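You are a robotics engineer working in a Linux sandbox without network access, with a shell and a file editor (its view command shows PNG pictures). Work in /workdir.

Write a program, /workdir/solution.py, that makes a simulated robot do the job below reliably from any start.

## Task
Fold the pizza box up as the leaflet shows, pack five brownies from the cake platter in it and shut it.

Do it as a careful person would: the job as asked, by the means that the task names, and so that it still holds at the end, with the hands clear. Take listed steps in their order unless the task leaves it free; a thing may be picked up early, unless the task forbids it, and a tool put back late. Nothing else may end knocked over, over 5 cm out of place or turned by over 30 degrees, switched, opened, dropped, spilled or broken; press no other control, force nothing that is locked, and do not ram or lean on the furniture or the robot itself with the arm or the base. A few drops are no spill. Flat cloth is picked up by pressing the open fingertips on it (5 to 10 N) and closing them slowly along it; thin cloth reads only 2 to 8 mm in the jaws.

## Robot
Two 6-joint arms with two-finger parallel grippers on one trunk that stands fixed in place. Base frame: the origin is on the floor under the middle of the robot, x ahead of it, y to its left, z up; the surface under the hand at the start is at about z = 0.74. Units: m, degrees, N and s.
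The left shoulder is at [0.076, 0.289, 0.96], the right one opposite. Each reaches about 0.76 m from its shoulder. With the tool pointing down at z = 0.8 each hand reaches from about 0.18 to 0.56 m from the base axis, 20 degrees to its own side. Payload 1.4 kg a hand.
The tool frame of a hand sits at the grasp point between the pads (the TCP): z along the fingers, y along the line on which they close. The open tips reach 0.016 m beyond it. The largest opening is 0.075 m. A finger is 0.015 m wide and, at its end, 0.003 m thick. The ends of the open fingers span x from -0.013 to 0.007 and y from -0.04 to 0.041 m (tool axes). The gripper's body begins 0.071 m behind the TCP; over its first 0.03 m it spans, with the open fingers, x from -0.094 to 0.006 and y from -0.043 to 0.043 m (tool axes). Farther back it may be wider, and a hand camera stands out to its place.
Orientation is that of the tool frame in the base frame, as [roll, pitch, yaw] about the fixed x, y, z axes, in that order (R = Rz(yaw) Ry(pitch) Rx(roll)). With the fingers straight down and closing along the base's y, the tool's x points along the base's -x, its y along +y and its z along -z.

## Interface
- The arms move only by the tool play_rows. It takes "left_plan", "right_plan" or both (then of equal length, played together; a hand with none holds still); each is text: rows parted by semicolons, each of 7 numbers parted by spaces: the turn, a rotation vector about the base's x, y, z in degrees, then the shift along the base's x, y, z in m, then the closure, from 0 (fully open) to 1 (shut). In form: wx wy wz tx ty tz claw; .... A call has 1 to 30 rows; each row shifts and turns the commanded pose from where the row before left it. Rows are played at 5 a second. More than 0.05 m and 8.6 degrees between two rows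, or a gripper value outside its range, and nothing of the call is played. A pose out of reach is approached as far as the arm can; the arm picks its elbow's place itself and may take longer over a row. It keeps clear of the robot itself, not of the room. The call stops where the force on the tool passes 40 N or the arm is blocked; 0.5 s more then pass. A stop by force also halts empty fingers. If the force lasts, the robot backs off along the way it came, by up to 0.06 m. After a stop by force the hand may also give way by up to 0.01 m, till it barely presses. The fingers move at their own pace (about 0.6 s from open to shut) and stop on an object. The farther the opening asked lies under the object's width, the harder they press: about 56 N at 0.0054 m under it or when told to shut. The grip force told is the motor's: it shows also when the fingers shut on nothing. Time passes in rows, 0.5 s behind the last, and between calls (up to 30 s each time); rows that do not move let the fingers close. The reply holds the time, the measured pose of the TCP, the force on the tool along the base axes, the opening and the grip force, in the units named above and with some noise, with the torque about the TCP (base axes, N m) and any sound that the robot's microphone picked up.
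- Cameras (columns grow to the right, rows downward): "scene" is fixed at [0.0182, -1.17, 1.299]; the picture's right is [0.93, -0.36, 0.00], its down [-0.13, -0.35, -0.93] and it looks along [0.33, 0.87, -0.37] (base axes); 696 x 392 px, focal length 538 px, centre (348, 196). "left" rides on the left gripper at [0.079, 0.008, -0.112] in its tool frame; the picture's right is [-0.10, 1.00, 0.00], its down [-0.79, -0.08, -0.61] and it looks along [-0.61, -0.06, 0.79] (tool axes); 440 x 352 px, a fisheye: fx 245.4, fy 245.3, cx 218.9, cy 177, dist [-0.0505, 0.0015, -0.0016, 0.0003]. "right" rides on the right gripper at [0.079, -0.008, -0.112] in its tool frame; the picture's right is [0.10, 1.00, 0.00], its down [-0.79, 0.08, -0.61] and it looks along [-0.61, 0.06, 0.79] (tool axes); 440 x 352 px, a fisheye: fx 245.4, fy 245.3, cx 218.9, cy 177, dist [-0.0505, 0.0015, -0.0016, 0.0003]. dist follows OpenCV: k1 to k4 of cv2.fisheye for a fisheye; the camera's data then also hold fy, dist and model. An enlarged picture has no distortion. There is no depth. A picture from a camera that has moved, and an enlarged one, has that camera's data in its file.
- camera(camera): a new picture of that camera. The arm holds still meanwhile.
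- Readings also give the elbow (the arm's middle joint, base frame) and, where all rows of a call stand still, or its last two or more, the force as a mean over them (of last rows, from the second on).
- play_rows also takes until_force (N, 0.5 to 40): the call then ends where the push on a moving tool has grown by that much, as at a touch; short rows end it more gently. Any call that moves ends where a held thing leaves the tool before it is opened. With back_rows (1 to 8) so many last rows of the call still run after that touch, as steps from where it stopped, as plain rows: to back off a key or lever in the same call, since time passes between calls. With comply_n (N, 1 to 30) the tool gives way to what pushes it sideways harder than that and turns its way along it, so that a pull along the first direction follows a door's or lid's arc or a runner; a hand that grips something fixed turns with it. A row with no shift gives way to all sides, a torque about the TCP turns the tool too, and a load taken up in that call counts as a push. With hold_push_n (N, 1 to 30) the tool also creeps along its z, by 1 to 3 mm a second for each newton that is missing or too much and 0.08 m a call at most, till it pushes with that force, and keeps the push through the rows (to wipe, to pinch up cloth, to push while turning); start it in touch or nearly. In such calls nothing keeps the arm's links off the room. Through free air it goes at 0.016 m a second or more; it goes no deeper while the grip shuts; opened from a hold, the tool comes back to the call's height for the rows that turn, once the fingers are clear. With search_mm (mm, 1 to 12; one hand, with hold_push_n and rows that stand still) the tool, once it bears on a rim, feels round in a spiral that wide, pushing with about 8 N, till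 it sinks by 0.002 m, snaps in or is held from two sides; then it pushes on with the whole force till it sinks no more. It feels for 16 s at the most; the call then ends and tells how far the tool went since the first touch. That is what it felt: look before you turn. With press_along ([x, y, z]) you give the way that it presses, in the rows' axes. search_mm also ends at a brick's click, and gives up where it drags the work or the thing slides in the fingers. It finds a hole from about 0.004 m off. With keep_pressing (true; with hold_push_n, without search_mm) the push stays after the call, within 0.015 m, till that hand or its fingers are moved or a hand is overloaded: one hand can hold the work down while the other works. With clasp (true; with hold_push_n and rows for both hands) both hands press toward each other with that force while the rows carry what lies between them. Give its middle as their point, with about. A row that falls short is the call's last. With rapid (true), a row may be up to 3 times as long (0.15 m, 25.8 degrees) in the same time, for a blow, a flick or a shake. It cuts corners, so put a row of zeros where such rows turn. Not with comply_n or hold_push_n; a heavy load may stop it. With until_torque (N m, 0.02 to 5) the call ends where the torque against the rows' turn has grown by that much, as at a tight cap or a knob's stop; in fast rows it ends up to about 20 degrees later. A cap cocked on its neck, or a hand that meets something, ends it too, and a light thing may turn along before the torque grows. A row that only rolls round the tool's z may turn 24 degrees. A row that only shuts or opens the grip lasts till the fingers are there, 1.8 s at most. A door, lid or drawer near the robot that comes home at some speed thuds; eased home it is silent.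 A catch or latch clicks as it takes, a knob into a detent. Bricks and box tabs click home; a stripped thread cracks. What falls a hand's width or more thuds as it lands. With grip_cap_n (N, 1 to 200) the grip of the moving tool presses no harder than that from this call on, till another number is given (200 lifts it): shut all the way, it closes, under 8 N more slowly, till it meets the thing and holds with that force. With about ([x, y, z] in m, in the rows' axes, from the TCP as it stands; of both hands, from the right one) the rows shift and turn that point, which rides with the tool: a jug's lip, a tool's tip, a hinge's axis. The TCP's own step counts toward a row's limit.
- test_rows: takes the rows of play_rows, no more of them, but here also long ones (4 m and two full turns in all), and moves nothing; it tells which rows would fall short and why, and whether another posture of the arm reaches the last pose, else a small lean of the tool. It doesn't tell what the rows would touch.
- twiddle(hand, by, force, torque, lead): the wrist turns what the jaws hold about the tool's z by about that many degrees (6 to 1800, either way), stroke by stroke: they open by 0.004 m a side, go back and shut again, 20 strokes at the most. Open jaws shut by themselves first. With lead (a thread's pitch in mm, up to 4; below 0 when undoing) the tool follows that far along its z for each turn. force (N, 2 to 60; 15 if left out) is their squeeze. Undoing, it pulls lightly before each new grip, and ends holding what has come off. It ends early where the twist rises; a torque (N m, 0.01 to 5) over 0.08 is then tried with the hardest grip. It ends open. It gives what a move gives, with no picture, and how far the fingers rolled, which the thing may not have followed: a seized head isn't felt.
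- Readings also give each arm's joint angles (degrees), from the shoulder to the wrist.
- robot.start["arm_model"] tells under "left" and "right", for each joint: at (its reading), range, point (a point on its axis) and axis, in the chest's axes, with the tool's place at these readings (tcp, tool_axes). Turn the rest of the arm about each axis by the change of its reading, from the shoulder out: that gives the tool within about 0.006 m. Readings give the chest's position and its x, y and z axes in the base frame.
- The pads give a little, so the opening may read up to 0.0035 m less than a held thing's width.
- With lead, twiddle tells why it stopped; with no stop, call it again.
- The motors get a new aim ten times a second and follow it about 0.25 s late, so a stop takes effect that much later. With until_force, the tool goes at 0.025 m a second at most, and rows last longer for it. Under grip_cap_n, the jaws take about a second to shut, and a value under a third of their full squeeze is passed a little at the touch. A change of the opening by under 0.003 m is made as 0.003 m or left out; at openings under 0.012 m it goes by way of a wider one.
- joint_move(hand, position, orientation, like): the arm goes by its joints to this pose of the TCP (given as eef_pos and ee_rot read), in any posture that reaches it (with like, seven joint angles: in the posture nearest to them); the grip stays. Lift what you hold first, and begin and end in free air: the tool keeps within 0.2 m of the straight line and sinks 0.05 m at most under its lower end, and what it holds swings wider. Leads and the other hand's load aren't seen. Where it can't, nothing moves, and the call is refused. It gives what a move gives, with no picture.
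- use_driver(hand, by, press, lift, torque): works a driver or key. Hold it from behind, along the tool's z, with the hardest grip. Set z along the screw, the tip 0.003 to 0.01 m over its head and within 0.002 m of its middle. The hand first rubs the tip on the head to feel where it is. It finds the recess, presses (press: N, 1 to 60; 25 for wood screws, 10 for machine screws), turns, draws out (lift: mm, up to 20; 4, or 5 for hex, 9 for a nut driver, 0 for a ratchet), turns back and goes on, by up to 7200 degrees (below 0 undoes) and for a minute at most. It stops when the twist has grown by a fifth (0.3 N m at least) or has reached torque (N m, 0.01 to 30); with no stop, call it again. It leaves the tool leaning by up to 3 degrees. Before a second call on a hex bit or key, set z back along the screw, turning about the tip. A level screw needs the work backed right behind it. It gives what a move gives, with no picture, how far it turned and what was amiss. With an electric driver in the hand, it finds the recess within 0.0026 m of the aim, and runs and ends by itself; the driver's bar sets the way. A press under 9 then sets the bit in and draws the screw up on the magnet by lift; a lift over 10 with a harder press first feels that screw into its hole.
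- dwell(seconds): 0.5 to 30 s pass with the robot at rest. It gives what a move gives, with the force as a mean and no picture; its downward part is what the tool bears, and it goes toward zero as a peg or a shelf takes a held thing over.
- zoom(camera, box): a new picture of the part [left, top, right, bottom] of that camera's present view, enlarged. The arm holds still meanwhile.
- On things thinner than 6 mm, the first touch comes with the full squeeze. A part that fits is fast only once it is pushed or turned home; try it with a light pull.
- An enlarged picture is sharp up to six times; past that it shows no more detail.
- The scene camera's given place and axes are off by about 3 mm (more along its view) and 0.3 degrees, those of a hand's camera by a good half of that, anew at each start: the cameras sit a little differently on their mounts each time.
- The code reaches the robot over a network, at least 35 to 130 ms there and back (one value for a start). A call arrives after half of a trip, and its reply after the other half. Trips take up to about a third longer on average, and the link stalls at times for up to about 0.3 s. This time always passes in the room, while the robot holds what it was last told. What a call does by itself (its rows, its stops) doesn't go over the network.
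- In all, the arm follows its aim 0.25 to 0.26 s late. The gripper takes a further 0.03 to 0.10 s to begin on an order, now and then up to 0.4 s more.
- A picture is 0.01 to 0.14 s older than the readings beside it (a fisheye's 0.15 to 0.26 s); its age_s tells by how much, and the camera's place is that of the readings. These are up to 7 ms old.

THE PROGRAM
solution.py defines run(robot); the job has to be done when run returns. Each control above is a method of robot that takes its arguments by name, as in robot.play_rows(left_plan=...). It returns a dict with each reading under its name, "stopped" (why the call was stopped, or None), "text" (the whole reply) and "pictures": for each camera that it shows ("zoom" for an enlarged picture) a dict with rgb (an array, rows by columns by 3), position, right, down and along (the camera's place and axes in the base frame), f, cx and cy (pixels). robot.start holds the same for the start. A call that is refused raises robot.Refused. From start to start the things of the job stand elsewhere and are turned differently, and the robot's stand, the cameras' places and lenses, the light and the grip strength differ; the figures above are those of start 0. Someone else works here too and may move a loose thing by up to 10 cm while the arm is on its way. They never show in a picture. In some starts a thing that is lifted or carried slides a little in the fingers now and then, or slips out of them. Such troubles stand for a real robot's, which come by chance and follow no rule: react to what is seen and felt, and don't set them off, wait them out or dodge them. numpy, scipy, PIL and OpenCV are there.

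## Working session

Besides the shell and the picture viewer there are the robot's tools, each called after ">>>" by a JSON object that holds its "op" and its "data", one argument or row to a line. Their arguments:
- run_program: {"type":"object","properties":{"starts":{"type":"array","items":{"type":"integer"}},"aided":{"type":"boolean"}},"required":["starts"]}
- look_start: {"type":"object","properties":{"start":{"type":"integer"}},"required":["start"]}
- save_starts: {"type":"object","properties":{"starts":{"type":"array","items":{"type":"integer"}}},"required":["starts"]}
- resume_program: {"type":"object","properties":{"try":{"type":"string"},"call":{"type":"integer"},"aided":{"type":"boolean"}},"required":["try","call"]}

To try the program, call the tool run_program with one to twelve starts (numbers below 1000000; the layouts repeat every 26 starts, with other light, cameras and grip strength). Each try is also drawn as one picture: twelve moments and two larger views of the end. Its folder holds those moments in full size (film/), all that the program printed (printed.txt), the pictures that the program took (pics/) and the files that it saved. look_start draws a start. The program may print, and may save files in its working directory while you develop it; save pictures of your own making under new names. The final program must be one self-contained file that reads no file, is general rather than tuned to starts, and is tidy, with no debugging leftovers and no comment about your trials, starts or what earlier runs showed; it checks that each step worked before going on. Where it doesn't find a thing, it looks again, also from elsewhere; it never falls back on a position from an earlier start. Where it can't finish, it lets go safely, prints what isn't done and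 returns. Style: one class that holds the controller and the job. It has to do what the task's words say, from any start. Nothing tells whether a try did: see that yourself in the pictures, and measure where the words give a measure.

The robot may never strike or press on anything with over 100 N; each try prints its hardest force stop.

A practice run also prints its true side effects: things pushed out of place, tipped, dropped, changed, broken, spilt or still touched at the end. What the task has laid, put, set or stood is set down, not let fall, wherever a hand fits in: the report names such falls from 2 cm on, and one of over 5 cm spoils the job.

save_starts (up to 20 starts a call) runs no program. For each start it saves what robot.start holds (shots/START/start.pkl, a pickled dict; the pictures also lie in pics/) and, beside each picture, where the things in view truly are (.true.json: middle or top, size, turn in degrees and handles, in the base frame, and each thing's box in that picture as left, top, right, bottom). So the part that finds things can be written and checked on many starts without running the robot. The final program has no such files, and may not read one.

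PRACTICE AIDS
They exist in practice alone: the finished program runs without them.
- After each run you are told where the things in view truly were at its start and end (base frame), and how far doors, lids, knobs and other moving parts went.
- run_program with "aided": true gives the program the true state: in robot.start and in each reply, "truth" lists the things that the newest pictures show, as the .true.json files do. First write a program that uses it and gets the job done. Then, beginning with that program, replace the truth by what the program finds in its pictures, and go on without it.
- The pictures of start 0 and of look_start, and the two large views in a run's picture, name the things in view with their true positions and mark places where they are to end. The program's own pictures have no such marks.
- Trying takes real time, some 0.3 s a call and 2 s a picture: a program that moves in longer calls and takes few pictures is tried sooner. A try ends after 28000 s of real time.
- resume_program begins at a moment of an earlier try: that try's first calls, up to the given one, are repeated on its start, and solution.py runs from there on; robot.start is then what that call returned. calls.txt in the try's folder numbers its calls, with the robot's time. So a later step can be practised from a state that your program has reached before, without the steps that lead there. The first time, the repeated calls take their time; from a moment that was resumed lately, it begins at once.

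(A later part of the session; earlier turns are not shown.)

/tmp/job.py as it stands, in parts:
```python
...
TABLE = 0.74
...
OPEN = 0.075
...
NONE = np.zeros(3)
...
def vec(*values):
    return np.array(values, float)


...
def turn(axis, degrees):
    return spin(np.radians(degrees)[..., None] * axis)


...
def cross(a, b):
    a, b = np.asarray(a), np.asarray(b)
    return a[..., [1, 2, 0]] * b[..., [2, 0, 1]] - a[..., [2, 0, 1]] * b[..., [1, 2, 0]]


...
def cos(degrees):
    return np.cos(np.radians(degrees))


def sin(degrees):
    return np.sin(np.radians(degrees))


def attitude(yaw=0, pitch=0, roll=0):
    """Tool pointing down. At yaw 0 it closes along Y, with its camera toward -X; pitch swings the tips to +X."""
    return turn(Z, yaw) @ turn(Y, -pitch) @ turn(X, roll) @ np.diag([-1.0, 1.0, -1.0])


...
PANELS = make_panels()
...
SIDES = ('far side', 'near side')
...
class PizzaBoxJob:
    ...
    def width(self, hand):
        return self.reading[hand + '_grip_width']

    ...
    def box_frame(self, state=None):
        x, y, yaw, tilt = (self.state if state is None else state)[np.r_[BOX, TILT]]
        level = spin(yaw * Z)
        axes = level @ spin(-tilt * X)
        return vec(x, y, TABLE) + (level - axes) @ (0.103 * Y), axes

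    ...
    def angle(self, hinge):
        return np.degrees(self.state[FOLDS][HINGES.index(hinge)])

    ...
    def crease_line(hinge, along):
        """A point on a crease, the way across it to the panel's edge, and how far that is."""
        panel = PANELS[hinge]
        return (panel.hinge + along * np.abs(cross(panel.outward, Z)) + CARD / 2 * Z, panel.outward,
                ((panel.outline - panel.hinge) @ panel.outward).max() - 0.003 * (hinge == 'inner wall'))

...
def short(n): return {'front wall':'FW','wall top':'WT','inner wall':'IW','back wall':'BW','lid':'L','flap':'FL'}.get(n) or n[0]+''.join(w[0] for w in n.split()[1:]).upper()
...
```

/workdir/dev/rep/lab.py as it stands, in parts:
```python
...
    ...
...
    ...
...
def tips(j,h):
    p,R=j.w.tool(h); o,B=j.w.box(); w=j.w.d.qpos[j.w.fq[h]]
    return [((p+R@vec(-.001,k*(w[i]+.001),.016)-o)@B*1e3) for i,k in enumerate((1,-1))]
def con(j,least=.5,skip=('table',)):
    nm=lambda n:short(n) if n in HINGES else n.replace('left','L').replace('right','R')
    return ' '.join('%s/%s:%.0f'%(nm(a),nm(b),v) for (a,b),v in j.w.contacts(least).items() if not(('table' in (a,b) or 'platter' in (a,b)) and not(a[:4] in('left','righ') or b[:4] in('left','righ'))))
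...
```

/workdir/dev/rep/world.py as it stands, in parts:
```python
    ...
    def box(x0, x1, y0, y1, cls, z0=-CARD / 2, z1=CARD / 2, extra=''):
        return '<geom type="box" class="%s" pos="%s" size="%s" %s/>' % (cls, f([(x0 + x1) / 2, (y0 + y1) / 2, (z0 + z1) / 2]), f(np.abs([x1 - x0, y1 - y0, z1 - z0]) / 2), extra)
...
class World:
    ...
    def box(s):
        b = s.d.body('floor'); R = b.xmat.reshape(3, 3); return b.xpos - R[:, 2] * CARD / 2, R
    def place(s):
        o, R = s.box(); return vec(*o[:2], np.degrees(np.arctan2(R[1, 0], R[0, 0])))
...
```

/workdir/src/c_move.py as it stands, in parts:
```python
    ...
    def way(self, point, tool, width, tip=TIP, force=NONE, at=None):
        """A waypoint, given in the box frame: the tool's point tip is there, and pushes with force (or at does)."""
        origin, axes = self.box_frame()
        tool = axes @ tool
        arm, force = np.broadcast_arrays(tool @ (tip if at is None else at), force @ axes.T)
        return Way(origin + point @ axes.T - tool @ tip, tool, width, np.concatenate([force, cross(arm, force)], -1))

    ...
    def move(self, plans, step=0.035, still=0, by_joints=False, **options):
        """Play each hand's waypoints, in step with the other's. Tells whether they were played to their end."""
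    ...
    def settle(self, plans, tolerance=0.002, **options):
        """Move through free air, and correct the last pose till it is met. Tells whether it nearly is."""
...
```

```bash
cd /workdir; cat dev/rep/lab.py; cat /tmp/s1.py; cat dev/wrap.py
```

```text
# stage experiments in the replica, with an oracle in place of the pictures
import sys,os,time,io; os.environ['OMP_NUM_THREADS']=os.environ['OPENBLAS_NUM_THREADS']='1'
sys.path[:0]=['/workdir/dev/rep','/tmp']
import world, job, multiprocessing as mp
from job import *
cv2.setNumThreads(1); os.makedirs('/tmp/rep/x',exist_ok=True); os.chdir('/tmp/rep/x')
class Lab(Dev):
    NOISE=1.0; ANGLE=2.0
    def keep(s): pass
    def learn_fingertips(s,*a): pass
    def snap(s,hand): s.reading={**s.reading,**s.robot.camera(camera=hand)}; return s.reading['pictures'][hand]
    def observe(s,hand,picture):
        if not s.w.blind: return super().observe(hand,picture)
        w,r=s.w,s.rng; o,R=w.box(); p=w.place(); tilt=np.arcsin(-R[2,1]); s.reset(TILT,tilt if s.state[TILT] else 0,0.01*(s.state[TILT]>0))
        o=o+R@(0.103*Y)-turn(Z,p[2])@(0.103*Y)
        s.reset(BOX,vec(*o[:2],np.radians(p[2]))+(s.bias+r.normal(size=3)*.6)*vec(.0012,.0012,.006)*s.NOISE,[.001,.001,.005])
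        for h,a in w.angles().items():
            if s.doubt(h)>1 or abs(a-s.angle(h))>5: s.expect(h,a+r.normal()*s.ANGLE*(abs(a)>3),2)
        s.sighted.add(hand); s.say(s.head(),'SEE'); return True
    def jump(s,hand,way):
        q=s.motor_angles(hand,way)[0]; s.w.put_hand(hand,*forward(s.root[hand],q)[:2],way.width); s.w.advance(.1); s.reading=s.w.reply(); s.rebase(hand,way.width,True)
    def shot(s,text=''):
        if s.views is None: return
        im=np.concatenate([s.w.view(**v) for v in s.views],0); a=s.w.angles()
        for k,t in enumerate(('%.1f %s'%(s.w.t,text),' '.join('%s%.0f'%(n,s.A(n)) for n in s.show))): cv2.putText(im,t,(2,11+12*k),0,.38,(255,255,0),1)
        s.frames.append(im)
    def film(s,every,views,show):
        s.views,s.show=views,show; s.next=0
        def hook(w):
            if every and w.t>=s.next: s.next=w.t+every; s.shot()
        s.w.hook=hook
    def save(s,cols=5,name='/tmp/a.png',pick=slice(None)):
        F=s.frames[pick]; F=F+[0*F[0]]*(-len(F)%cols); cv2.imwrite(name,np.concatenate([np.concatenate(F[i:i+cols],1) for i in range(0,len(F),cols)],0)[...,::-1])
    def A(s,*names): a=s.w.angles(); return vec(*[a[n] for n in HINGES if short(n) in names]) if len(names)>1 else [a[n] for n in HINGES if short(n)==names[0]][0]
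    def peak(s,name):
        i=[short(n) for n in HINGES].index(name); v=np.degrees(s.w.peak[i]); s.w.peak[i]=-9; return v
def setup(seed,place=None,rests={},cls=None,log=False,blind=True,edge=None,**P):
    w=world.World(seed,blind=blind,**P); rests={[n for n in HINGES if short(n)==k][0]:v for k,v in rests.items()}
    if edge is not None:
        dx=edge-(w.m.geom('platter').pos[0]-.035)
        for g in ('table','platter'): w.m.geom(g).pos[0]+=dx
        for i in range(5): w.d.qpos[w.m.jnt_qposadr[w.m.body('b%d'%i).jntadr[0]]]+=dx
        w.m.bvh_aabb[w.m.body_bvhadr[0]:][:w.m.body_bvhnum[0],3]+=abs(dx)
    j=(cls or Lab)(w); j.w=w; j.rng=r=np.random.default_rng(seed+77); j.bias=r.normal(size=3); j.frames=[]; j.views=None
    j.out=sys.stdout if log is True else open(log or '/dev/null','w')
    for h in HANDS:
        j.reset(ARM[h],w.err[h]+np.r_[np.zeros(12),r.normal(size=3)*.001*j.NOISE,np.zeros(6)],ARM_SPREAD*.1); j.jump(h,Way(vec(.3,.45*SIDE[h],.98),attitude(),OPEN,np.zeros(6)))
    if place is not None or rests: w.set_box(w.place() if place is None else vec(*place),rests); w.advance(.6)
    j.platter_edge=w.m.geom('platter').pos[0]-.036; j.table_edge=j.platter_edge-.35
    j.loose=[vec(*w.d.body('b%d'%i).xpos[:2],0,.9) for i in range(5)]
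    b=w.blind; w.blind=True; j.observe('left',None); j.observe('right',None); w.blind=b; w.peak[:]=0; j.reading=w.reply(); return j
def _call(a):
    try: return _F(*a) if isinstance(a,tuple) else _F(a)
    except GiveUp as e: return 'GIVEUP %s'%e
def pmap(f,args):
    global _F; _F=f
    with mp.get_context('fork').Pool(2) as p: return p.map(_call,list(args),1)
def tips(j,h):
    p,R=j.w.tool(h); o,B=j.w.box(); w=j.w.d.qpos[j.w.fq[h]]
    return [((p+R@vec(-.001,k*(w[i]+.001),.016)-o)@B*1e3) for i,k in enumerate((1,-1))]
def con(j,least=.5,skip=('table',)):
    nm=lambda n:short(n) if n in HINGES else n.replace('left','L').replace('right','R')
    return ' '.join('%s/%s:%.0f'%(nm(a),nm(b),v) for (a,b),v in j.w.contacts(least).items() if not(('table' in (a,b) or 'platter' in (a,b)) and not(a[:4] in('left','righ') or b[:4] in('left','righ'))))
def sweep(f,ranges,n,seed0=0,fmt='%5.2f',bins=4):
    """f(seed, params) -> score(s). Prints the mean score in each quarter of each parameter's range."""
    r=np.random.default_rng(seed0+5); K=[{k:(v[r.integers(len(v))] if isinstance(v,list) else r.uniform(*v)) for k,v in ranges.items()} for _ in range(n)]
    t=time.time(); R=pmap(f,[(seed0+i,k) for i,k in enumerate(K)]); ok=[i for i,x in enumerate(R) if not isinstance(x,str)]; S=np.array([R[i] for i in ok],float).reshape(len(ok),-1); K=[K[i] for i in ok]
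    print('n',len(ok),'of',n,'mean',*[fmt%v for v in S.mean(0)],'%.0fs'%(time.time()-t)); pickle.dump((K,S,ok),open('/tmp/sweep.pkl','wb'))
    for k,v in ranges.items():
        b=np.array([v.index(x[k]) if isinstance(v,list) else int((x[k]-v[0])/(v[1]-v[0])*bins) for x in K]); m=len(v) if isinstance(v,list) else bins
        print('%-8s %-18s'%(k,str(v).replace(' ','')),' | '.join(' '.join(fmt%S[b==i,c].mean() for i in range(m) if (b==i).any()) for c in range(S.shape[1])),flush=True)
    return K,S
def vary(seed):
    r=np.random.default_rng(seed+999); return dict(imp=r.choice([.995,.998,.999]),impratio=r.choice([3,10,30]),density=r.uniform(.5,.85))
exec(open('/workdir/dev/rep/lab.py').read())
D=dict(gap=.0045,L=40,P=20,inward=.15,tilt0=0,tilt=-2.2,gain=1.0,step=.05,n=6,P2=13,fb=1,hold=0,cap=10,cap2=10,w0=.058,w1=.05,sq=.004,sq2=.004,ref=.004)
def stroke(j,hand,hinge,along,tool,rest,name,**k):
    p=type('P',(),{**D,**k}); origin,out,radius=j.crease_line(hinge,along); outer=np.sign(tool[:,1]@out); flat=rest<7
    d=OPEN-p.gap-radius*cos(rest)
    def at(lean,width,press=0,up=0.0,inward=0,cmd=None):
        return j.way(origin-d*out+(CARD/2+up)*Z,turn(cross(out,Z),lean)@tool,width if cmd is None else cmd,vec(-.001,-outer*(width/2+.001),TIP[2]),-press*(Z+inward*out))
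    def w(L,e=d): return e*cos(L)+np.sqrt(radius**2-min(radius*sin(rest)+e*sin(L),.8*radius)**2)
    t=p.tilt0
    j.settle({hand:[at(t,OPEN,up=.012)]},.0025); j.move({hand:[at(t,OPEN,up=u) for u in (.008,.004,0)]+[at(t,OPEN,f*p.P) for f in (.2,.45,.7,1)]},still=1); j.shot('down')
    for _ in range(p.fb*flat):
        R=j.in_box(hand,TIP)[1]; now=np.degrees(np.arcsin(outer*R[2,1])); t+=p.gain*(p.tilt-now)
        j.move({hand:[at(t,OPEN,p.P)]},still=1); j.shot('tilt %.1f'%now)
    j.move({hand:[at(t,OPEN-p.ref,p.P,cmd=p.w0)]},still=2,grip_cap_n=p.cap); g=j.reading[hand+'_gripper_force']; j.shot('grip %.0f'%g); j.note=(tips(j,hand)[int(outer<0)][2],j.width(hand)*1e3)
    e=j.width(hand)-radius*cos(rest)
    lean=[at(s*p.L,w(s*p.L,e),p.P+s*(p.P2-p.P),inward=p.inward,cmd=p.w0+min(1,2*s)*(p.w1-p.w0) if flat and p.cap2<50 else w(s*p.L,e)-p.sq-s*p.sq2) for s in np.arange(1,p.n+1)/p.n]
    if j.views:
        for x in lean: j.move({hand:[x]},step=p.step,grip_cap_n=p.cap2); j.shot('g%.0f'%j.reading[hand+'_gripper_force'])
    else: j.move({hand:lean},step=p.step,still=p.hold,grip_cap_n=p.cap2)
    L=p.L; j.note+=(j.reading[hand+'_gripper_force'],j.width(hand)*1e3)
    j.settle({hand:[at(L,.07,7),at(L,OPEN,3),at(L,OPEN,up=.006),at(L/2,OPEN,up=.03),at(0,OPEN,up=.05)]},.03,grip_cap_n=200)
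    return j.peak(name),j.A(name),*j.note
def trial(seed,k={},rest=0,P={},side=None,n=1,film=False):
    side=side or SIDES[seed%2]; r=np.random.default_rng(seed); name=short(side); j=setup(seed,(r.uniform(.31,.37)+.07*(side=='near side'),r.uniform(0.03,.1),r.uniform(-10,10)),{name:rest},edge=.63,**P); j.w.m.geom('table').pos[0]-=.1; j.w.m.bvh_aabb[0,3]+=.1
    hand='left'; tool=attitude(-90); out=[]; p0=j.w.place()
    if film: j.film(0,[dict(az=90,el=8,at=(.1*np.sign(PANELS[side].hinge[0]),0,.04),half=.09,size=(170,220))],[name])
    j.jump(hand,j.way(PANELS[side].hinge*1.2+vec(0,.02,.04),tool,OPEN))
    for i in range(n):
        out.append(stroke(j,hand,side,.02,tool,max(j.angle(side),0),name,**k)); j.disturb(); j.expect(side,0,9); j.look(hand)
    if film: return j
    return out,((j.w.place()-p0)*[1e3,1e3,1]).round(),[e[2][:12] for e in j.w.events][:3]
def show(R):
    for o,mv,ev in R: print(' '.join('%.0f>%.0f(z%.1f w%.0f g%.0f w%.0f)'%x for x in o),mv,*ev)
def brief(k,rest=0,n=16,P={}):
    R=pmap(trial,[(s,k,rest,P) for s in range(n)]); print(k,rest,P,' '.join('%.0f'%r[0][0][0] for r in R),'| ev',sum(bool(r[2]) for r in R),flush=True)


# ---------------------------------------------------------------- DEV
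import os, sys, pickle, glob, traceback
np.set_printoptions(precision=1, suppress=True, linewidth=220)
START = int(re.findall(r'start(\d+)', os.getcwd())[-1]) if 'start' in os.getcwd() else -1
START_DRY = '/dry' in os.getcwd()
def short(n): return {'front wall':'FW','wall top':'WT','inner wall':'IW','back wall':'BW','lid':'L','flap':'FL'}.get(n) or n[0]+''.join(w[0] for w in n.split()[1:]).upper()
def own(n): return n[10:].replace('left', 'far').replace('right', 'near').replace('lid wing', 'wing').replace('lid flap', 'flap')
def pad(j):
    n = TILT + 1 - len(j.state); j.state = np.pad(j.state, (0, n)); j.spread = np.pad(j.spread, (0, n))
class Spy:
    def __init__(s, robot):
        s.r, s.start, s.n, s.Refused = robot, robot.start, 0, robot.Refused
        s.ang, s.seen, s.box, s.br, s.t, s.tilt = {}, {}, None, [], 0, 0; s.trace = [(0, 'start', {}, {a: b for a, b in robot.start.items() if a not in ('pictures', 'truth')})]; s.take(robot.start)
    def take(s, r):
        s.t = r.get('time_s', s.t); T = r.get('truth') or []
        s.seen = {own(t['name']): t['now'] for t in T if 'now' in t}; s.ang.update(s.seen)
        for t in T:
            if t['name'] == 'pizza box': s.box = vec(*t['centre'][:2], (t['yaw'] + 360) % 360 - 180); s.tilt = t['tilt']
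        b = [t for t in T if t['name'] == 'brownie']
        if b: s.br = b
    def __getattr__(s, name):
        def f(**k):
            r = getattr(s.r, name)(**k); s.n += 1; s.take(r); s.last = r; s.trace.append((s.n, name, k, {a: b for a, b in r.items() if a not in ('pictures', 'truth')})); return r
        return f
class Dev(PizzaBoxJob):
    SAVE = None
    def __init__(s, robot, resume=None):
        s.out = open('log.txt', 'w', buffering=1); s.snaps = {}; s.pics = []; s.told = {}
        super().__init__(Spy(robot))
        if resume:
            S = pickle.load(open(glob.glob('/workdir/runs/%s_start%d' % (resume, START))[0] + '/snaps.pkl', 'rb'))
            t = min(S, key=lambda t: abs(t - robot.start['time_s'])); d = pickle.loads(S[t]); s.robot.n = d.pop('n'); s.robot.ang = {**d.pop('ang'), **s.robot.ang}
            d['aim'] = {h: Way(*w) for h, w in d['aim'].items()}; d['bracing'] = {h: Brace(*w) for h, w in d.get('bracing', {}).items()}; s.__dict__.update(d); pad(s); s.snaps[t] = S[t]; s.say('resumed at call', s.robot.n, 't', t, robot.start['time_s'])
    def say(s, *a): print(*a, file=s.out)
    def keep(s):
        d = {k: v for k, v in s.__dict__.items() if k not in ('robot', 'out', 'snaps', 'pics', 'told', 'hold', 'out_dir')}
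        d['aim'] = {h: tuple(w) for h, w in s.aim.items()}; d['bracing'] = {h: tuple(w) for h, w in s.bracing.items()}
        d['reading'] = {k: v for k, v in s.reading.items() if k != 'pictures'}
        s.snaps[s.robot.t] = pickle.dumps({**d, 'n': s.robot.n, 'ang': dict(s.robot.ang)})
    def where(s):
        fr = [f for f in traceback.extract_stack() if f.name not in ('move', 'where', 'observe', 'head', 'settle', 'glide', 'look', 'push', '<module>', 'run', 'main')]
        return '%s:%d' % (fr[-1].name[:9], fr[-1].lineno)
    def head(s):
        R = s.robot; ch = {n: v for n, v in R.seen.items() if abs(v - s.told.get(n, 0)) >= 1}; s.told.update(ch)
        b = '' if R.box is None else ' B%.0f,%.0f,%.1f%s' % (R.box[0] * 1e3, R.box[1] * 1e3, R.box[2], ' tilt%s' % R.tilt if R.tilt else '')
        if b == s.told.get('b'): b = ''
        else: s.told['b'] = b
        return '#%d t%.0f %s%s %s' % (R.n, R.t, s.where(), b, ' '.join('%s=%.0f' % (short(n), v) for n, v in ch.items()))
    def move(s, plans, *a, **k):
        ok = super().move(plans, *a, **k); o = ''
        if START_DRY:
            for h, w in plans.items():
                m = s.margin(h, stack(w))
                if m.min() < 2: o += ' MARG%s%.0f@%d/%d' % (h[0], m.min(), m.argmin(), len(m))
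            g = s.between(s.occupied('left', s.aim['left'], True), s.occupied('right', s.aim['right'], True))
            if g < 5: o += ' GAP%.0f' % g
        for h in plans:
            p, T = s.in_box(h, TIP + (s.FINGER(h) if hasattr(s, 'FINGER') else 0)); F = np.array(s.reading[h + '_contact_force']) @ s.box_frame()[1]
            o += ' |%s %.0f,%.0f,%.0f w%.1f g%.0f F%.0f,%.0f,%.0f' % (h[0], *p * 1e3, s.width(h) * 1e3, s.reading[h + '_gripper_force'], *F)
        x = [l for l in s.reading['text'].split('\n') if 'out of reach' in l or 'ound' in l[:8] or 'hear' in l or 'lick' in l]
        s.say(s.head() + o, (s.reading['stopped'] or '')[-110:], *[l[-150:] for l in x]); s.keep()
        return ok
    def rebase(s, *a, **k):
        super().rebase(*a, **k)
        if len(s.aim) == 2: s.keep()
    def observe(s, hand, picture):
        s.pics.append(dict(n=s.robot.n, hand=hand, pic=picture, state=s.state.copy(), spread=s.spread.copy(), reading={k: v for k, v in s.reading.items() if k not in ('pictures', 'truth')}, aim=dict(s.aim), sighted=set(s.sighted), ang=dict(s.robot.ang), box=s.robot.box))
        ok = super().observe(hand, picture); R = s.robot; e = s.state[BOX]
        A = ' '.join('%s~%.0f(%.0f)±%.0f' % (short(n), s.angle(n), R.ang.get(n, 0), s.doubt(n)) for n in HINGES if max(abs(s.angle(n)), abs(R.ang.get(n, 0))) > 1.5)
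        s.say(s.head(), 'SEE', hand[0], 'ok' if ok else 'FAIL', '%.2f %d %s' % (s.match[0], s.match[1], 'anew' * s.match[2]), 'est %.0f,%.0f,%.1f' % (e[0] * 1e3, e[1] * 1e3, np.degrees(e[2])), A); s.keep()
        return ok
    def plan(s, choices, places, *a):
        import time; t = time.process_time(); sc, m, i, c, b = r = super().plan(choices, places, *a); A = getattr(c.phases, 'args', ())[:4]
        eul = lambda T: Rotation.from_matrix(T @ np.diag([-1., 1, -1])).as_euler('zxy', degrees=True).round()
        s.say('PLAN s%.0f m%.0f place%s %s' % (sc, m, (places[i] * [1e3, 1e3, 57.3]).round() if i else '-', c.hand[0]), *[eul(x) if np.ndim(x) == 2 else x for x in A], *((b.spot[:2] * 1e3, eul(b.tool)) if b else ()), 'cpu%.1f' % (time.process_time() - t)); return r
    def slide_box(s, place):
        s.say('SLIDE to %.0f,%.0f,%.0f' % (place[0] * 1e3, place[1] * 1e3, np.degrees(place[2]))); return super().slide_box(place)
    def settle(s, plans, tolerance=0.002, **k):
        ok = super().settle(plans, tolerance, **k)
        if not ok: s.say('MISS', *['%s %.0f' % (h[0], 1e3 * np.linalg.norm(s.aim[h].tcp - w[-1].tcp)) for h, w in plans.items()])
        return ok
    def go(s, last=99):
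        s.stage = getattr(s, 'stage', 0)
        for name, step in s.steps()[s.stage:last]:
            step(); s.stage += 1; s.mark('stage%d' % s.stage)
            if s.stage == 1: s.say('EDGES table %.3f platter %.3f loose' % (s.table_edge, s.platter_edge), np.array(s.loose) * [1e3, 1e3, 1, 10])
            pickle.dump(s.snaps, open('snaps.pkl', 'wb'))
    def mark(s, tag):
        R = s.robot; m = 'MARK %s #%d t%.0f ' % (tag, R.n, R.t) + ' '.join('%s=%.0f' % (short(n), v) for n, v in R.ang.items() if abs(v) > 1.5); s.say(m); print(m if tag in ('stop', 'end') else ' '.join(m.split()[1:4]), end='; '); s.keep()
def main(robot, steps, resume=None, cls=None, retire=False):
    j = (cls or Dev)(robot, resume)
    try: steps(j)
    except GiveUp as e: print('GIVEUP', e); j.say('GIVEUP', e)
    except Exception: print(traceback.format_exc()[-700:]); j.say(traceback.format_exc())
    if retire:
        try: j.mark('stop'); j.retire()
        except Exception: print(traceback.format_exc()[-700:]); j.say(traceback.format_exc())
    j.mark('end'); pickle.dump(j.robot.trace, open('trace.pkl', 'wb')); pickle.dump(j.snaps, open('snaps.pkl', 'wb')); pickle.dump([{**p, 'aim': {h: tuple(w) for h, w in p['aim'].items()}} for p in j.pics], open('pics.pkl', 'wb'))
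```

```bash
cd /workdir; cat src/g_lid.py
```

```text
    # ------------------------------------------------------------ the back wall and the lid

    # For a panel as the blank lies flat: a point of its crease, the jaws astride of it, the corner of the jaws
    # that is nearest to the crease, and how far from the crease that corner grips.
    ASTRIDE = {
        'far back ear': (vec(0.146, -0.098, 0), turn(Y, 90) @ attitude(90), vec(-0.027, 0, -0.012), 0),
        'near back ear': (vec(-0.146, -0.098, 0), turn(Y, -90) @ attitude(90), vec(-0.027, 0, -0.012), 0),
        'far wing': (vec(0.092, -0.308, 0), turn(Z, 24) @ attitude(roll=90), vec(0.007, 0, 0.016), 0.025),
        'near wing': (vec(-0.092, -0.308, 0), turn(Z, -24) @ turn(Y, 180) @ attitude(roll=90), vec(0.007, 0, 0.016), 0.025),
        'flap': (vec(0, -0.3457, 0), turn(Z, -25) @ attitude(roll=90), vec(0.002, 0, 0.016), 0.014),
    }

    def posed(self, name, angles):
        """Rotation and shift that take a panel from the flat blank into the box frame, with some hinges at these angles."""
        folds = self.state[FOLDS].copy()
        folds[[HINGES.index(hinge) for hinge in angles]] = np.radians(list(angles.values()))
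        return (part[NAMES.index(name)] for part in fold_blank(folds))

    def jaw_way(self, hinge, raised, twist, width, off=0.0, up=0.0, bent=None, pull=0):
        """The jaws are astride of a panel of the lid, which is twisted so far; off and up take them away from it."""
        crease, tool, lead, reach = self.ASTRIDE[hinge]
        rotation, shift = self.posed('lid', {'back wall': raised, 'lid': self.angle('lid') if bent is None else bent})
        swing = turn(cross(PANELS[hinge].outward, Z), twist)
        return self.way(rotation @ (crease + reach * swing @ PANELS[hinge].outward + up * Z) + shift, rotation @ swing @ tool,
                        width, lead + off * Z, -pull * rotation[:, 1], lead)

    def vee_way(self, hinge, raised, slant, width, gap=0.0, off=0.0, depth=0.03):
        """One finger is behind a panel's parent, gap away from it, and the other beyond the standing panel."""
        (crease, tool, lead, _), panel = self.ASTRIDE[hinge], PANELS[hinge]
        rotation, shift = self.posed(panel.parent, {'back wall': raised})
        return self.way(rotation @ (crease - depth * panel.outward - (CARD / 2 + gap) * Z) + shift,
                        rotation @ turn(cross(panel.outward, Z), -slant) @ tool, width,
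                        lead + vec(0, -np.sign(tool[2, 1]) * max(width, 0.006) / 2, off))

    def wall_grip(self, height=17, width=0.0, press=0):
        """The left hand's jaws are astride of the front wall, their tips so many mm up; it may hold the box down."""
        return self.way(vec(-16, 98, height) / 1000, attitude(), width, force=-press * Z, at=TIP - 0.06 * Y * (press > 5))

    def twist_phases(self, hinge, raised, bend):
        """Waypoints to grip a panel of the raised lid, to twist it over and back to where it rests, and to let go."""
        rest, settled = self.angle('back wall'), 0.6 * bend - 6
        first = 28 * (hinge == 'near wing')
        return [[self.jaw_way(hinge, rest, first, OPEN, 0.085, 0.04), self.jaw_way(hinge, rest, first, OPEN, 0.08)],
                [self.jaw_way(hinge, rest, first, 0.065)], [self.jaw_way(hinge, rest, first, 0)],
                [self.jaw_way(hinge, rest + (raised - rest) * min(2 * share, 1), first + share * (bend - first), 0)
                 for share in np.linspace(0, 1, 11)],
                [self.jaw_way(hinge, raised + share * (rest - raised), bend + share * (settled - bend), 0) for share in (0.25, 0.5, 0.75, 1)],
                [self.jaw_way(hinge, rest, settled, 0.025, off) for off in (0, 0.04, 0.08)]]

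    def squeeze_phases(self, hinge, raised):
        """Waypoints to come astride of a standing panel and its parent, to squeeze them flat and to let go."""
        rest, vee = self.angle('back wall'), partial(self.vee_way, hinge)
        slant, gap, depth = (55, 0.006, 0.03) if 'ear' in hinge else (0, 0.018, 0.056)
        return [[vee(rest, slant, OPEN, gap, off) for off in (0.078, 0.062)], [vee(rest, slant, OPEN, gap)],
                [vee((rest + raised) / 2, (slant + 48) / 2, OPEN), vee(raised, 48, OPEN)],
                [vee(raised, *step, depth=depth) for step in ((46, 0.062), (38, 0.052), (22, 0.038))]
                + [vee(raised, *step, depth=(depth + 0.03) / 2) for step in ((8, 0.022), (0, 0.008))],
                [vee(raised, 0, 0, depth=(depth + 0.03) / 2)],
                [vee(raised, 0, 0.03), vee(raised, 0, OPEN), vee((rest + raised) / 2, 0, OPEN), vee(rest, 0, OPEN, gap),
                 vee(rest, 0, OPEN, gap, 0.07)]]

    def take_box(self, height=17, opening=0.045):
        """Grip the front wall with the left hand."""
        for _ in range(3):
            self.glide('left', self.wall_grip(100, opening))
            self.look('left')
            if self.settle({'left': [self.wall_grip(65, opening)]}, 0.003):
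                self.move({'left': [self.wall_grip(height, opening)]}, step=0.02)
                self.move({'left': [self.wall_grip(height)]}, still=2, grip_cap_n=200)
                self.holding = self.holds_wall()
                if self.holding:
                    return
                self.leave_box(height, opening)
        raise GiveUp('the front wall cannot be gripped')

    def leave_box(self, height=17, opening=0.04):
        self.bracing.clear()
        self.holding = False
        self.settle({'left': [self.wall_grip(height), self.wall_grip(height, opening), self.wall_grip(75, opening)]}, 0.03, step=0.02)
        self.disturb(0.002, 0.5)

    def hold_still(self, press, height=17):
        """Have the left hand, which grips the front wall, bear down on the table."""
        self.move({'left': [self.wall_grip(height), self.wall_grip(height, press=press)]}, step=0.012)
        self.bracing['left'] = Brace(NONE, np.eye(3), press)

    def present(self, x, y, yaw, tilt):
        """Take the box that the left hand grips to a place, and stand it there, tipped on its front edge."""
        self.bracing.pop('left', None)
        self.state[TILT] = np.radians(max(tilt, 7))
        ways = [lifted(self.wall_grip(), 0.008)]
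        self.state[BOX] = x, y, np.radians(yaw)
        self.settle({'left': ways + [lifted(self.wall_grip(), 0.008)]}, 0.004, step=0.025)
        self.reset(TILT, np.radians(tilt), np.radians(2 * (tilt > 0)))
        self.hold_still(3 if tilt else 14)
        self.disturb(0.006, 2)
        if not self.holds_wall():
            self.reset(TILT, 0, 0)
            self.leave_box()
            self.disturb(0.02, 6)
            self.take_box()
            self.present(x, y, yaw, tilt)

    def stand_back(self, x, y, height, tool=None):
        """Take the right hand in a straight line to a place that is clear of the lid."""
        self.settle({'right': [Way(vec(x, y, TABLE + height), self.aim['right'].tool if tool is None else tool, OPEN, np.zeros(6))]},
                    0.03, step=0.05)

    def peer(self, way):
        self.settle({'right': self.over_the_box('right', way) if self.angle('back wall') < 10 else [way]}, 0.01, step=0.05)
        self.observe('right', self.snap('right'))

    def twist(self, hinge, raised, bend):
        """Grip a panel of the lid and bend it over."""
        for _ in range(3):
            self.peer(self.twist_phases(hinge, raised, bend)[0][0])
            near, around, grip, twist, back, away = self.twist_phases(hinge, raised, bend)
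            self.settle({'right': near[1:] + around}, 0.004)
            self.move({'right': grip}, still=2)
            if self.layers() != 1:
                self.move({'right': around + near[1:]}, step=0.02)
                self.expect('back wall', self.angle('back wall'), 7)
                continue
            self.move({'right': twist}, step=0.02, still=2)
            held = self.layers() == 1
            self.move({'right': back + away}, step=0.02)
            self.expect(hinge, *((0.6 * bend - 12, 6) if held else (35, 20)))
            self.expect('back wall', self.angle('back wall'), 5)
            if held:
                return
        raise GiveUp('the %s cannot be gripped' % hinge)

    def squeeze(self, hinge, raised):
        """Squeeze a standing panel flat against its parent, so that it springs back to a right angle."""
        for _ in range(3):
            self.peer(self.squeeze_phases(hinge, raised)[0][0])
            near, around, slant, close, flat, away = self.squeeze_phases(hinge, raised)
            self.settle({'right': near[1:] + around}, 0.004)
            self.move({'right': slant + close}, step=0.014)
            self.move({'right': flat}, still=3)
            held = self.layers() == 2
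            self.settle({'right': away}, 0.03, step=0.025)
            self.expect(hinge, *((94, 4.5) if held else (65, 15)))
            if held:
                return
            self.disturb(0.006, 2)
        raise GiveUp('the %s does not stay folded in' % hinge)

    def layers(self):
        """How many layers of card the right hand's shut jaws hold."""
        return np.searchsorted([0.001, 0.0034, 0.009], self.width('right'))

    def lid_way(self, across, pitch, raised, bent, along, lean, off=0.0, push=0.0):
        """The shut fingers touch the lid's outer face, so far along it from its hinge."""
        rotation, shift = self.posed('lid', {'back wall': raised, 'lid': bent})
        spot, yaw = vec(across, -0.1525 - along, -CARD / 2 - 0.002 - off), np.interp(lean, (40, 70), (0, -20))
        return self.way(rotation @ spot + shift, turn(X, self.state[TILT] * 180 / np.pi) @ turn(Y, -pitch) @ attitude(yaw, roll=lean), 0,
                        force=push * (rotation[:, 2] + 0.5 * rotation[:, 1] * (bent < 60)))

    RISE = ((45, 0, 0.165, 72), (62, 3, 0.16, 70), (80, 8, 0.15, 68), (92, 17, 0.14, 64))     # as lid_way takes them

    def raise_back_wall(self, x):
        """Tip the box, put a finger under its lid, let the box down again and push the lid upright."""
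        at = partial(self.lid_way, -0.02, 0)
        for _ in range(3):
            self.glide('right', Way(vec(0.36, -0.33, TABLE + 0.26), attitude(-35, roll=72), 0, np.zeros(6)), 0.03)
            self.present(x, 0.16, 0, 32)
            raised = max(self.angle('back wall') - 4, -4)
            self.settle({'right': [at(raised, -2, along, 72, 0.035) for along in (0.275, 0.2)]}, 0.006, step=0.04)
            plans = {hand: [] for hand in HANDS}
            for tilt in np.linspace(32, 0, 6):
                self.reset(TILT, np.radians(tilt), 0)
                plans['left'].append(self.wall_grip(press=3))
                plans['right'].append(at(max(38 - 1.2 * tilt, raised), 0, 0.185, 72))
            self.move(plans, step=0.015)
            self.hold_still(14)
            self.move({'right': [at(*step, push=1) for step in self.RISE]}, step=0.02, still=2)
            self.settle({'right': [at(*step) for step in self.RISE[::-1]] + [at(24, 0, along, 72, 0.02) for along in (0.18, 0.27)]},
                        0.03, step=0.03)
            self.stand_back(0.33, -0.25, 0.32, attitude(-25, roll=50))
            self.disturb(0.006, 2)
            self.expect('lid', -1, 2)
            self.expect('back wall', 24, 10)
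            self.observe('right', self.snap('right'))
            if self.angle('back wall') > 14:
                return
        raise GiveUp('the back wall does not stay up')

    def fold_lid(self):
        """With the box in the left hand, crease the back wall, the wings and the flap."""
        x = np.clip(0.355, self.table_edge + 0.04, self.platter_edge - 0.14)
        self.take_box()
        self.present(x, 0.08, 0, 0)
        for ear in EARS[:2]:
            self.squeeze(ear, 0)
        self.raise_back_wall(x)
        self.present(x, 0.3, -22, 14)
        self.twist('far wing', 28, 168)
        self.stand_back(x - 0.065, -0.08, 0.31)
        self.present(x, 0.25, -10, 13)
        self.twist('near wing', 30, 168)
        self.stand_back(0.33, -0.24, 0.32, attitude(-25, roll=60))
        self.present(x, 0.14, 8, 6)
        self.twist('flap', 20, 123)
        self.squeeze('flap', 60)
        self.stand_back(0.36, -0.33, 0.26, attitude(-25, roll=70))
        self.present(max(0.29, self.platter_edge - 0.274), 0.12, 0, 0)
        self.leave_box()
        self.expect('back wall', 24, 7)
```

```bash
cd /workdir; cat src/h_pack.py src/i_shut.py src/z_run.py
```

```text
    # ------------------------------------------------------------ packing the brownies

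    # Two columns of slots: X, the Y where a brownie comes down, and the Y that it is then moved up to.
    SLOTS = [(x, *ys) for ys in ((-0.04, -0.058), (0.018, -0.005), (0.056, 0.048)) for x in (0.04, -0.04)]
    SNUG = 0.04                                            # the opening that holds a brownie with about 4 N

    def easiest(self, choices, clear=True, least=-np.inf):
        """The choice whose waypoints are best within reach and clear of the box, or None if none scores the least."""
        rim, best = self.obstacles()[0], (least, None)
        for choice in sorted(choices, key=lambda choice: choice.cost):
            if 12 - choice.cost > best[0]:
                ways = stack(choice.phases())
                margin = min(self.margin(choice.hand, ways).min(), self.leeway(ways, rim).min() if clear else np.inf)
                best = max(best, (min(margin, 12, 3 * margin) - choice.cost, choice), key=lambda entry: entry[0])
        return best[1]

    @staticmethod
    def astride(spot, heading, pitch, short, width, up=0.0):
        """The jaws are astride of a brownie that stands on spot, their tips so far short of its middle."""
        tool = attitude(heading, pitch)
        tip = spot + (up + 0.001 + 0.007 * sin(pitch)) * Z - short * turn(Z, heading)[:, 0]
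        return Way(tip - tool @ TIP, tool, width, np.zeros(6))

    def pick_ways(self, heading, pitch, short, spot):
        """Waypoints to look at a brownie from higher up and from close by, to stand astride of it and to lift it."""
        at = partial(self.astride, spot, heading, pitch, short)
        return [at(0.07, 0.11), at(0.07, 0.04), at(0.07), at(self.SNUG, 0.075)]

    def place_ways(self, heading, pitch, short, slot):
        """Waypoints to bring a brownie over a slot, down, up to its neighbour, to let go and to come away."""
        origin, axes = self.box_frame()
        down, home = (origin + axes @ vec(slot[0], y, CARD) for y in slot[1:])
        return [self.astride(spot, heading + np.degrees(self.state[BOX][2]), pitch, short, width, up) for spot, width, up in (
            (down, 0.047, 0.075), (down, 0.047, 0.003), (home, 0.047, 0.002), (home, 0.047, -0.001), (home, 0.062, 0), (home, 0.062, 0.08))]

    def spot_brownie(self, hand, near, reach):
        """Look for the brownie that is nearest to a spot: its spot and yaw, and how its spot shifts with its height."""
        picture = self.snap(hand)
        found = self.find_brownies(hand, picture, near[2] - TABLE, near[:2], vec(reach, reach))
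        found = found[(found[:, 3] > 0.6) & ~self.is_packed(found)]
        if not len(found):
            return None
        x, y, yaw, _ = found[np.linalg.norm(found[:, :2] - near[:2], axis=1).argmin()]
        ray = self.eye(hand, picture, self.state)[0] - vec(x, y, near[2] + BROWNIE[2])
        return vec(x, y, near[2]), yaw, ray / ray[2]

    def pick(self, spot, yaw):
        """Lift the brownie that is near a spot. Tells which hand holds it and how, or None."""
        for _ in range(3):
            turns = (0,) if spot[0] > self.platter_edge else (0, 90, -90)
            choice = self.easiest([
                Choice(0.12 * pitch + 0.4 * abs(skew) + 500 * short + 0.01 * abs(quarter), hand,
                       partial(self.pick_ways, yaw + quarter + skew, pitch, short, spot))
                for hand, quarter, skew, pitch, short in product(HANDS, turns, (0, 7, -7, 14, -14), range(8, 57, 6), (0, 0.009))], least=-30)
            if not choice:
                return None
            hand, grip = choice.hand, choice.phases.args[:3]
            self.park(OTHER[hand])
            self.glide(hand, choice.phases()[0], 0.01)
            first = self.spot_brownie(hand, spot, 0.12)
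            if not first:
                return None
            planned, (spot, yaw, slope) = vec(*spot[:2], yaw / 400), first
            if np.abs(planned - [*spot[:2], yaw / 400]).max() > 0.03:
                continue
            self.settle({hand: self.pick_ways(*grip, spot)[1:2]}, 0.004)
            second = self.spot_brownie(hand, spot, 0.04)
            if not second or np.linalg.norm(second[0] - spot) > 0.015:
                continue
            parallax = second[2] - slope
            spot = second[0] + second[2] * np.clip(parallax @ (spot - second[0]) / (parallax @ parallax + 0.1), -0.008, 0.008)
            _, close, around, up = self.pick_ways(*grip, spot)
            self.settle({hand: [close]}, 0.003)
            self.move({hand: [around]}, step=0.015, still=1)
            self.move({hand: [around._replace(width=self.SNUG)]}, step=0.1, still=4, grip_cap_n=5)
            if self.holds(hand):
                self.move({hand: [up]}, step=0.02)
                if self.holds(hand):
                    return hand, *grip[1:]
                self.move({hand: [around._replace(width=self.SNUG, tcp=around.tcp + 0.024 * Z)]}, step=0.02)
            self.move({hand: [self.aim[hand]._replace(width=around.width), up._replace(width=around.width)]})
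        return None

    def holds(self, hand):
        return self.reading[hand + '_gripper_force'] > 1.2 and self.width(hand) > 0.03

    def carry(self, hand, way):
        """Take what the hand holds to a waypoint, as low as the box lets it."""
        start, rim = self.aim[hand], self.obstacles()[0]
        tools = spin(np.linspace(0, 1, 12)[:, None] * rotvec_of(way.tool @ start.tool.T)) @ start.tool
        for height in np.arange(0, 0.13, 0.02):
            if self.leeway(Way(np.linspace(start.tcp, way.tcp, 12) + height * Z, tools, 0.06, None), rim).min() > 18:
                break
        self.settle({hand: [lifted(start, height), lifted(way, height), way][:3 if height else 2]}, 0.003)

    def place(self, hand, picked, short, slot):
        """Set the brownie that a hand holds, picked at some pitch, down in a slot."""
        choice = self.easiest([Choice(0.2 * abs(pitch - picked) + 0.1 * pitch, hand, partial(self.place_ways, heading, pitch, short, slot))
                               for heading, pitch in product((90, -90), range(0, 46, 5))])
        self.carry(hand, choice.phases()[0]._replace(width=self.SNUG))
        self.observe(hand, self.snap(hand))
        *ways, released, away = choice.phases()
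        above, down, *home = (way._replace(width=self.SNUG) for way in ways)
        if self.holds(hand):
            self.settle({hand: [above]}, 0.003)
            self.move({hand: [down]}, step=0.02, still=1)
            self.move({hand: home}, step=0.01, still=1)
            self.move({hand: [released]}, step=0.1, still=2)
        self.move({hand: [away]})
        self.disturb(0.002, 0.5)

    def on_floor(self, brownies):
        """Where brownies (rows that begin with x, y) are in the box frame."""
        origin, axes = self.box_frame()
        return (brownies[:, :2] - origin[:2]) @ axes[:2, :2]

    def is_packed(self, brownies):
        """Which brownies lie in one of the box's columns, clear of where the lid's wings and flap go."""
        across, along = self.on_floor(brownies).T
        return (np.abs(np.abs(across) - 0.042) < 0.02) & (np.abs(along + 0.008) < 0.069)

    def look_in(self, hand):
        """The brownies that are seen in the box."""
        choice = self.easiest([Choice(0.1 * pitch + 2 * np.linalg.norm(rotvec_of(attitude(heading) @ self.aim[hand].tool.T)), hand,
                                      lambda tool=attitude(heading, pitch): [self.way(NONE, tool, OPEN, 0.21 * Z)])
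                               for heading, pitch in product((90, 45, 0, -45, -90), (0, 10, 20, 30))])
        self.glide(hand, choice.phases()[0])
        found = self.find_brownies(hand, self.look(hand), CARD, self.state[BOX][:2], vec(0.11, 0.11))
        return found[np.abs(self.on_floor(found)).max(1) < 0.085]

    def note_brownies(self, hand, picture):
        """Add the brownies that a picture shows outside the box's columns to those that are known."""
        for brownie in self.find_brownies(hand, picture, PLATTER, vec(0.48, 0), vec(0.3, 0.42)):
            if brownie[3] > 0.6 and not self.is_packed(brownie[None])[0]:
                self.loose = [known for known in self.loose if np.linalg.norm(known[:2] - brownie[:2]) > 0.042] + [brownie]

    def seek_brownies(self):
        """Look over the platter and the table with both hands."""
        self.loose = []
        for hand in HANDS:
            self.park(OTHER[hand])
            for x, pitch in ((min(self.platter_edge - 0.17, 0.48), 35), (0.33, 0)):
                self.overhead(hand, x, 0.1, 0.24, -10, pitch)
                self.note_brownies(hand, self.snap(hand))

    def pack(self):
        """Bring brownies into the box till five are seen in it."""
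        inside, self.loose = np.zeros((0, 4)), []
        for _ in range(12):
            taken = self.on_floor(inside)
            free = [slot for slot in self.SLOTS if np.all(np.any(np.abs(taken - slot[:2]) > (0.062, 0.046), 1))]
            astray = inside[~self.is_packed(inside)]
            if not self.loose and not len(astray):
                self.seek_brownies()
            self.loose.sort(key=lambda brownie: -brownie[1])
            if not free or not (self.loose or len(astray)):
                break
            x, y, yaw, _ = astray[0] if len(astray) else self.loose.pop()
            held = self.pick(vec(x, y, TABLE + (PLATTER if x > self.platter_edge else 0.002)), yaw)
            if held:
                self.place(*held, free[0])
            inside = self.look_in(held[0] if held else 'left' if y > 0 else 'right')
            if len(inside) >= 5 and self.is_packed(inside).all():
                return
        if len(inside) < 5:
            raise GiveUp('only %d brownies are in the box' % len(inside))

    # ------------------------------------------------------------ shutting the lid

    def shut_phases(self, across, pitch, raised=88):
        """Waypoints to get under the lid, to stand it up, to ease off, to lead the wings and then the flap in,
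        to press the lid down near its front edge and to come away."""
        rest, at = self.angle('back wall'), partial(self.lid_way, across, pitch)
        return [[at(rest, 0, 0.27, 72, 0.03), at(rest, 0, 0.165, 72, 0.022)],
                [at(*step, push=1) for step in ((rest + 8, 0, 0.165, 72), *self.RISE)],
                [at(90, 9, 0.14, 64, push=0.5)],
                [at(*step, push=2) for step in ((92, 28, 0.13, 58), (92, 42, 0.12, 50), (92, 55, 0.11, 40))],
                [at(*step, push=3) for step in ((raised + 2, 66, 0.105, 32), (raised, 76, 0.1, 27))]
                + [at(raised, 90, 0.1, 22, push=push) for push in (4, 8)],
                [at(90, 90, 0.1, 20, push=2), at(90, 90, 0.1, 18, 0.012), at(90, 90, 0.165, 12, 0.014)]
                + [at(90, 90, 0.165, 12, push=push) for push in (0, 5, 12)],
                [at(90, 90, 0.165, 12, off) for off in (0.004, 0.03, 0.12)]]

    def backstop(self, *steps):
        """Move the shut fingers of the left hand in front of the front wall, by steps of y and z in mm."""
        self.settle({'left': [self.wall_way(0, y, z, 35, 0) for y, z in steps]}, 0.004, step=0.02)

    def lower_lid(self):
        """Push the lid over with the right hand, while the left one keeps the box from tipping and sliding."""
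        choice = self.easiest([Choice(60 * abs(across) + 0.1 * pitch, 'right', partial(self.lid_path, across, pitch))
                               for across, pitch in product((0, 0.025, 0.05, -0.03, -0.06), (0, 12, 24))], False)
        self.park('right')
        self.take_box(28, 0.03)
        self.hold_still(12, 28)
        under, rise, ease, wings, _, press, away = self.shut_phases(*choice.phases.args)
        self.glide('right', lifted(under[0], 0.12))
        self.settle({'right': under}, 0.005)
        self.move({'right': rise + ease}, step=0.016, still=1)
        self.leave_box(28, 0.03)
        self.backstop((125, 70), (112, 27))
        self.move({'left': [self.wall_way(0, 106, 27, 35, 0)]}, step=0.01)
        for raised in (88, 82, 76):
            self.move({'right': wings}, step=0.012, still=1)
            flap = self.shut_phases(*choice.phases.args, raised)[4]
            self.move({'right': flap}, step=0.01, still=4)
            if self.in_box('right', TIP)[0][2] < 0.066:
                break
            self.move({'right': flap[1::-1]}, step=0.014)
            wings = wings[-1:]
        self.backstop((135, 50), (230, 150))
        self.move({'right': press}, step=0.014, still=3)
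        self.settle({'right': away}, 0.03, step=0.012)
        self.disturb(0.008, 3)

    def lid_path(self, across, pitch):
        return [way for phase in self.shut_phases(across, pitch) for way in (phase[0], phase[-1])]

    def shut(self):
        self.lower_lid()
        self.park('right')
        for hinge in ('back wall', 'far wing', 'near wing', 'flap'):
            self.expect(hinge, 90, 3)
        self.inspect({'lid': (80, 14)})
        if self.angle('back wall') + self.angle('lid') < 171:
            raise GiveUp('the lid does not stay shut')

    # ------------------------------------------------------------ the whole job

    def retire(self):
        """Let go of the box and take both hands out of the way."""
        self.move({'right': [self.aim['right']._replace(width=OPEN, wrench=np.zeros(6))]} if self.holding else
                  {hand: [self.aim[hand]] for hand in HANDS}, still=1, grip_cap_n=200)
        if self.holding:
            self.settle({'right': [lifted(self.aim['right'], 0.05)]}, 0.03)
            self.park('right')
            self.reset(TILT, 0, 0)
            self.leave_box()
        self.let_go()
        for hand in HANDS:
            self.park(hand)

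    def steps(self):
        return [('find the blank and the brownies', self.survey), ('fold the sides up', self.fold_sides),
                ('lift the edge of the inner wall', self.lift_inner_wall), ('fold the ears in', self.fold_ears),
                ('roll the front wall over the ears', self.fold_front_wall),
                ('crease the back wall, the wings and the flap', self.fold_lid), ('pack five brownies', self.pack),
                ('shut the lid', self.shut)]

    def run(self):
        steps = self.steps()
        try:
            while steps:
                steps[0][1]()
                del steps[0]
        except (GiveUp, self.robot.Refused) as trouble:
            print('Stopped: %s. Not done: %s.' % (trouble, '; '.join(name for name, _ in steps)))
        self.retire()


def run(robot):
    PizzaBoxJob(robot).run()
```

```bash
cd /workdir; cat > /tmp/s2.py <<'EOF'
exec(open('/workdir/dev/rep/lab.py').read())
D=dict(z0=.008,r0=.026,w=.065,n=6,end=150,tq=.5,press=2,lean=0,dx=0,dz=0,cap=200,tail=.02,rise=1.0)
def grip_twist(j,hand,side,along,tool,**k):
    p=type('P',(),{**D,**k}); origin,out,radius=j.crease_line(side,along); axis=cross(out,Z); rest=j.angle(side); name=short(side)
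    origin=origin+p.dx*out+p.dz*Z
    def astride(a,w,z,lean=0): return j.way(origin+(radius*cos(a)+.5*(w-radius*cos(a))*0)*out/2+z*Z,turn(axis,-lean)@tool,w)
    def held(a,w=0,tq=0,press=0,r=p.r0):
        x=j.way(origin+r*(cos(a)*out+sin(a)*Z),turn(axis,a-90)@tool,w,force=-press*Z)
        return x._replace(wrench=x.wrench+np.r_[NONE,j.box_frame()[1]@axis*tq])
    j.settle({hand:[astride(rest,OPEN,.05)]},.003); j.move({hand:[astride(rest,OPEN,p.z0)]},step=.02,still=1); j.shot('down')
    for a in np.linspace(rest,90,p.n+1)[1:]:
        s=(a-rest)/(90-rest); x=astride(a,max(radius*cos(a)-.008,0),p.z0+p.rise*s*(p.r0-p.z0))
        if j.views: j.move({hand:[x]},grip_cap_n=p.cap); j.shot()
        else: P=(P if s>1.1/p.n else [])+[x]
    if not j.views: j.move({hand:P},grip_cap_n=p.cap)
    j.move({hand:[held(90)]},still=2,grip_cap_n=200); j.shot('grip'); w0=j.width(hand)*1e3; h0=j.w.box()[0][2]-TABLE; r=(tips(j,hand)[0]-origin*1e3)[2]
    A=np.linspace(90,p.end,8)[1:]; j.move({hand:[held(a,0,np.interp(a,(90,125,150),(.1,.25,p.tq)),p.press) for a in A]},still=3); j.shot('twist'); c=con(j); w1=j.width(hand)*1e3
    j.move({hand:[held(a) for a in (130,110,90)]},still=1); j.shot('back')
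    j.settle({hand:[held(90,.03),held(90,.03,r=.08)]},.03); j.shot('off')
    return j.peak(name),j.A(name),w0,w1,h0*1e3,r,j.A(name[0]+'FE'),j.A(name[0]+'BE'),c
def trial(seed,k={},rest=30,P={},side=None,film=False):
    side=side or SIDES[seed%2]; r=np.random.default_rng(seed); name=short(side); j=setup(seed,(r.uniform(.33,.35),r.uniform(0.08,.1),r.uniform(-3,3)),{name:rest},edge=.6,**P)
    hand='left'; tool=attitude(-90); p0=j.w.place()
    if film: j.film(0,[dict(az=90,el=8,at=(.05*np.sign(PANELS[side].hinge[0]),0,.06),half=.14,size=(170,240))],[name])
    j.jump(hand,j.way(PANELS[side].hinge*1.2+vec(0,.02,.08),tool,OPEN))
    o=grip_twist(j,hand,side,0.0,tool,**k)
    if film: return j,o
    return o,((j.w.place()-p0)*[1e3,1e3,1]).round(),[e[2][:22] for e in j.w.events][:3]
def show(R):
    for o,mv,ev in R: print('%.0f>%.0f w%.1f %.1f h%.0f r%.0f ears %.0f %.0f'%o[:8],o[8],mv,*ev)
EOF
cat > /tmp/t.py <<'EOF'
exec(open('/tmp/s2.py').read())
for rest in (20,30,45): print(rest); show(pmap(trial,[(s,{},rest) for s in range(6)]))
j,o=trial(0,film=True); j.save(4)
EOF
time python3 /tmp/t.py
```

```text
20
20>20 w0.0 0.0 h-0 r29 ears -0 -0  [-18.  -2.   2.]
20>20 w0.0 0.0 h-0 r27 ears -0 -0  [-0.  0.  0.] it would meet the robo it would meet the robo it would meet the robo
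21>20 w0.0 0.0 h-0 r30 ears -0 -0  [-30.  -6.   3.]
20>20 w0.0 0.0 h-0 r75 ears -0 -0  [0. 0. 0.] it would meet the robo it would meet the robo it would meet the robo
20>19 w0.0 0.0 h-0 r25 ears -0 -0  [-28.  -6.   3.]
20>20 w0.0 0.0 h-0 r28 ears -0 -0  [0. 0. 0.] it would meet the robo it would meet the robo it would meet the robo
30
49>29 w4.7 0.7 h-0 r37 ears -0 -0  [-26.  -0.   1.]
30>30 w0.8 0.8 h-0 r25 ears -0 -0  [-0.  0.  0.] it would meet the robo it would meet the robo it would meet the robo
82>38 w5.0 0.0 h-0 r42 ears -0 -0  [-15.  -3.   1.]
30>29 w1.3 1.3 h-0 r75 ears -0 -0  [0. 0. 0.] it would meet the robo it would meet the robo it would meet the robo
63>30 w5.4 0.9 h-0 r39 ears -0 -0  [-19.  -2.   1.]
30>30 w0.9 0.9 h-0 r29 ears -0 -0  [0. 0. 0.] it would meet the robo it would meet the robo it would meet the robo
45
150>82 w2.9 2.9 h2 r25 ears -34 -35 fFE/floor:30 fBE/floor:30 fS/Lf1:31 fS/Lf-1:29 [ 3. -2.  1.]
44>42 w0.0 0.0 h-0 r32 ears -0 -0  [ 0.  0. -0.] it would meet the robo it would meet the robo it would meet the robo
149>83 w2.9 3.0 h3 r25 ears -35 -36 fFE/floor:27 fBE/floor:27 fS/Lf1:31 fS/Lf-1:30 [ 5. -7.  1.]
44>41 w0.0 0.0 h-0 r75 ears -0 -0  [ 0.  0. -0.] it would meet the robo it would meet the robo it would meet the robo
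148>82 w2.7 1.5 h1 r25 ears -32 -33 fFE/floor:41 fBE/floor:41 fS/Lf1:18 fS/Lf-1:19 [-2. -1.  0.]
44>42 w0.0 0.0 h-0 r30 ears -0 -0  [0. 0. 0.] it would meet the robo it would meet the robo it would meet the robo
real	0m16.693s
user	0m26.992s
sys	0m0.385s
```

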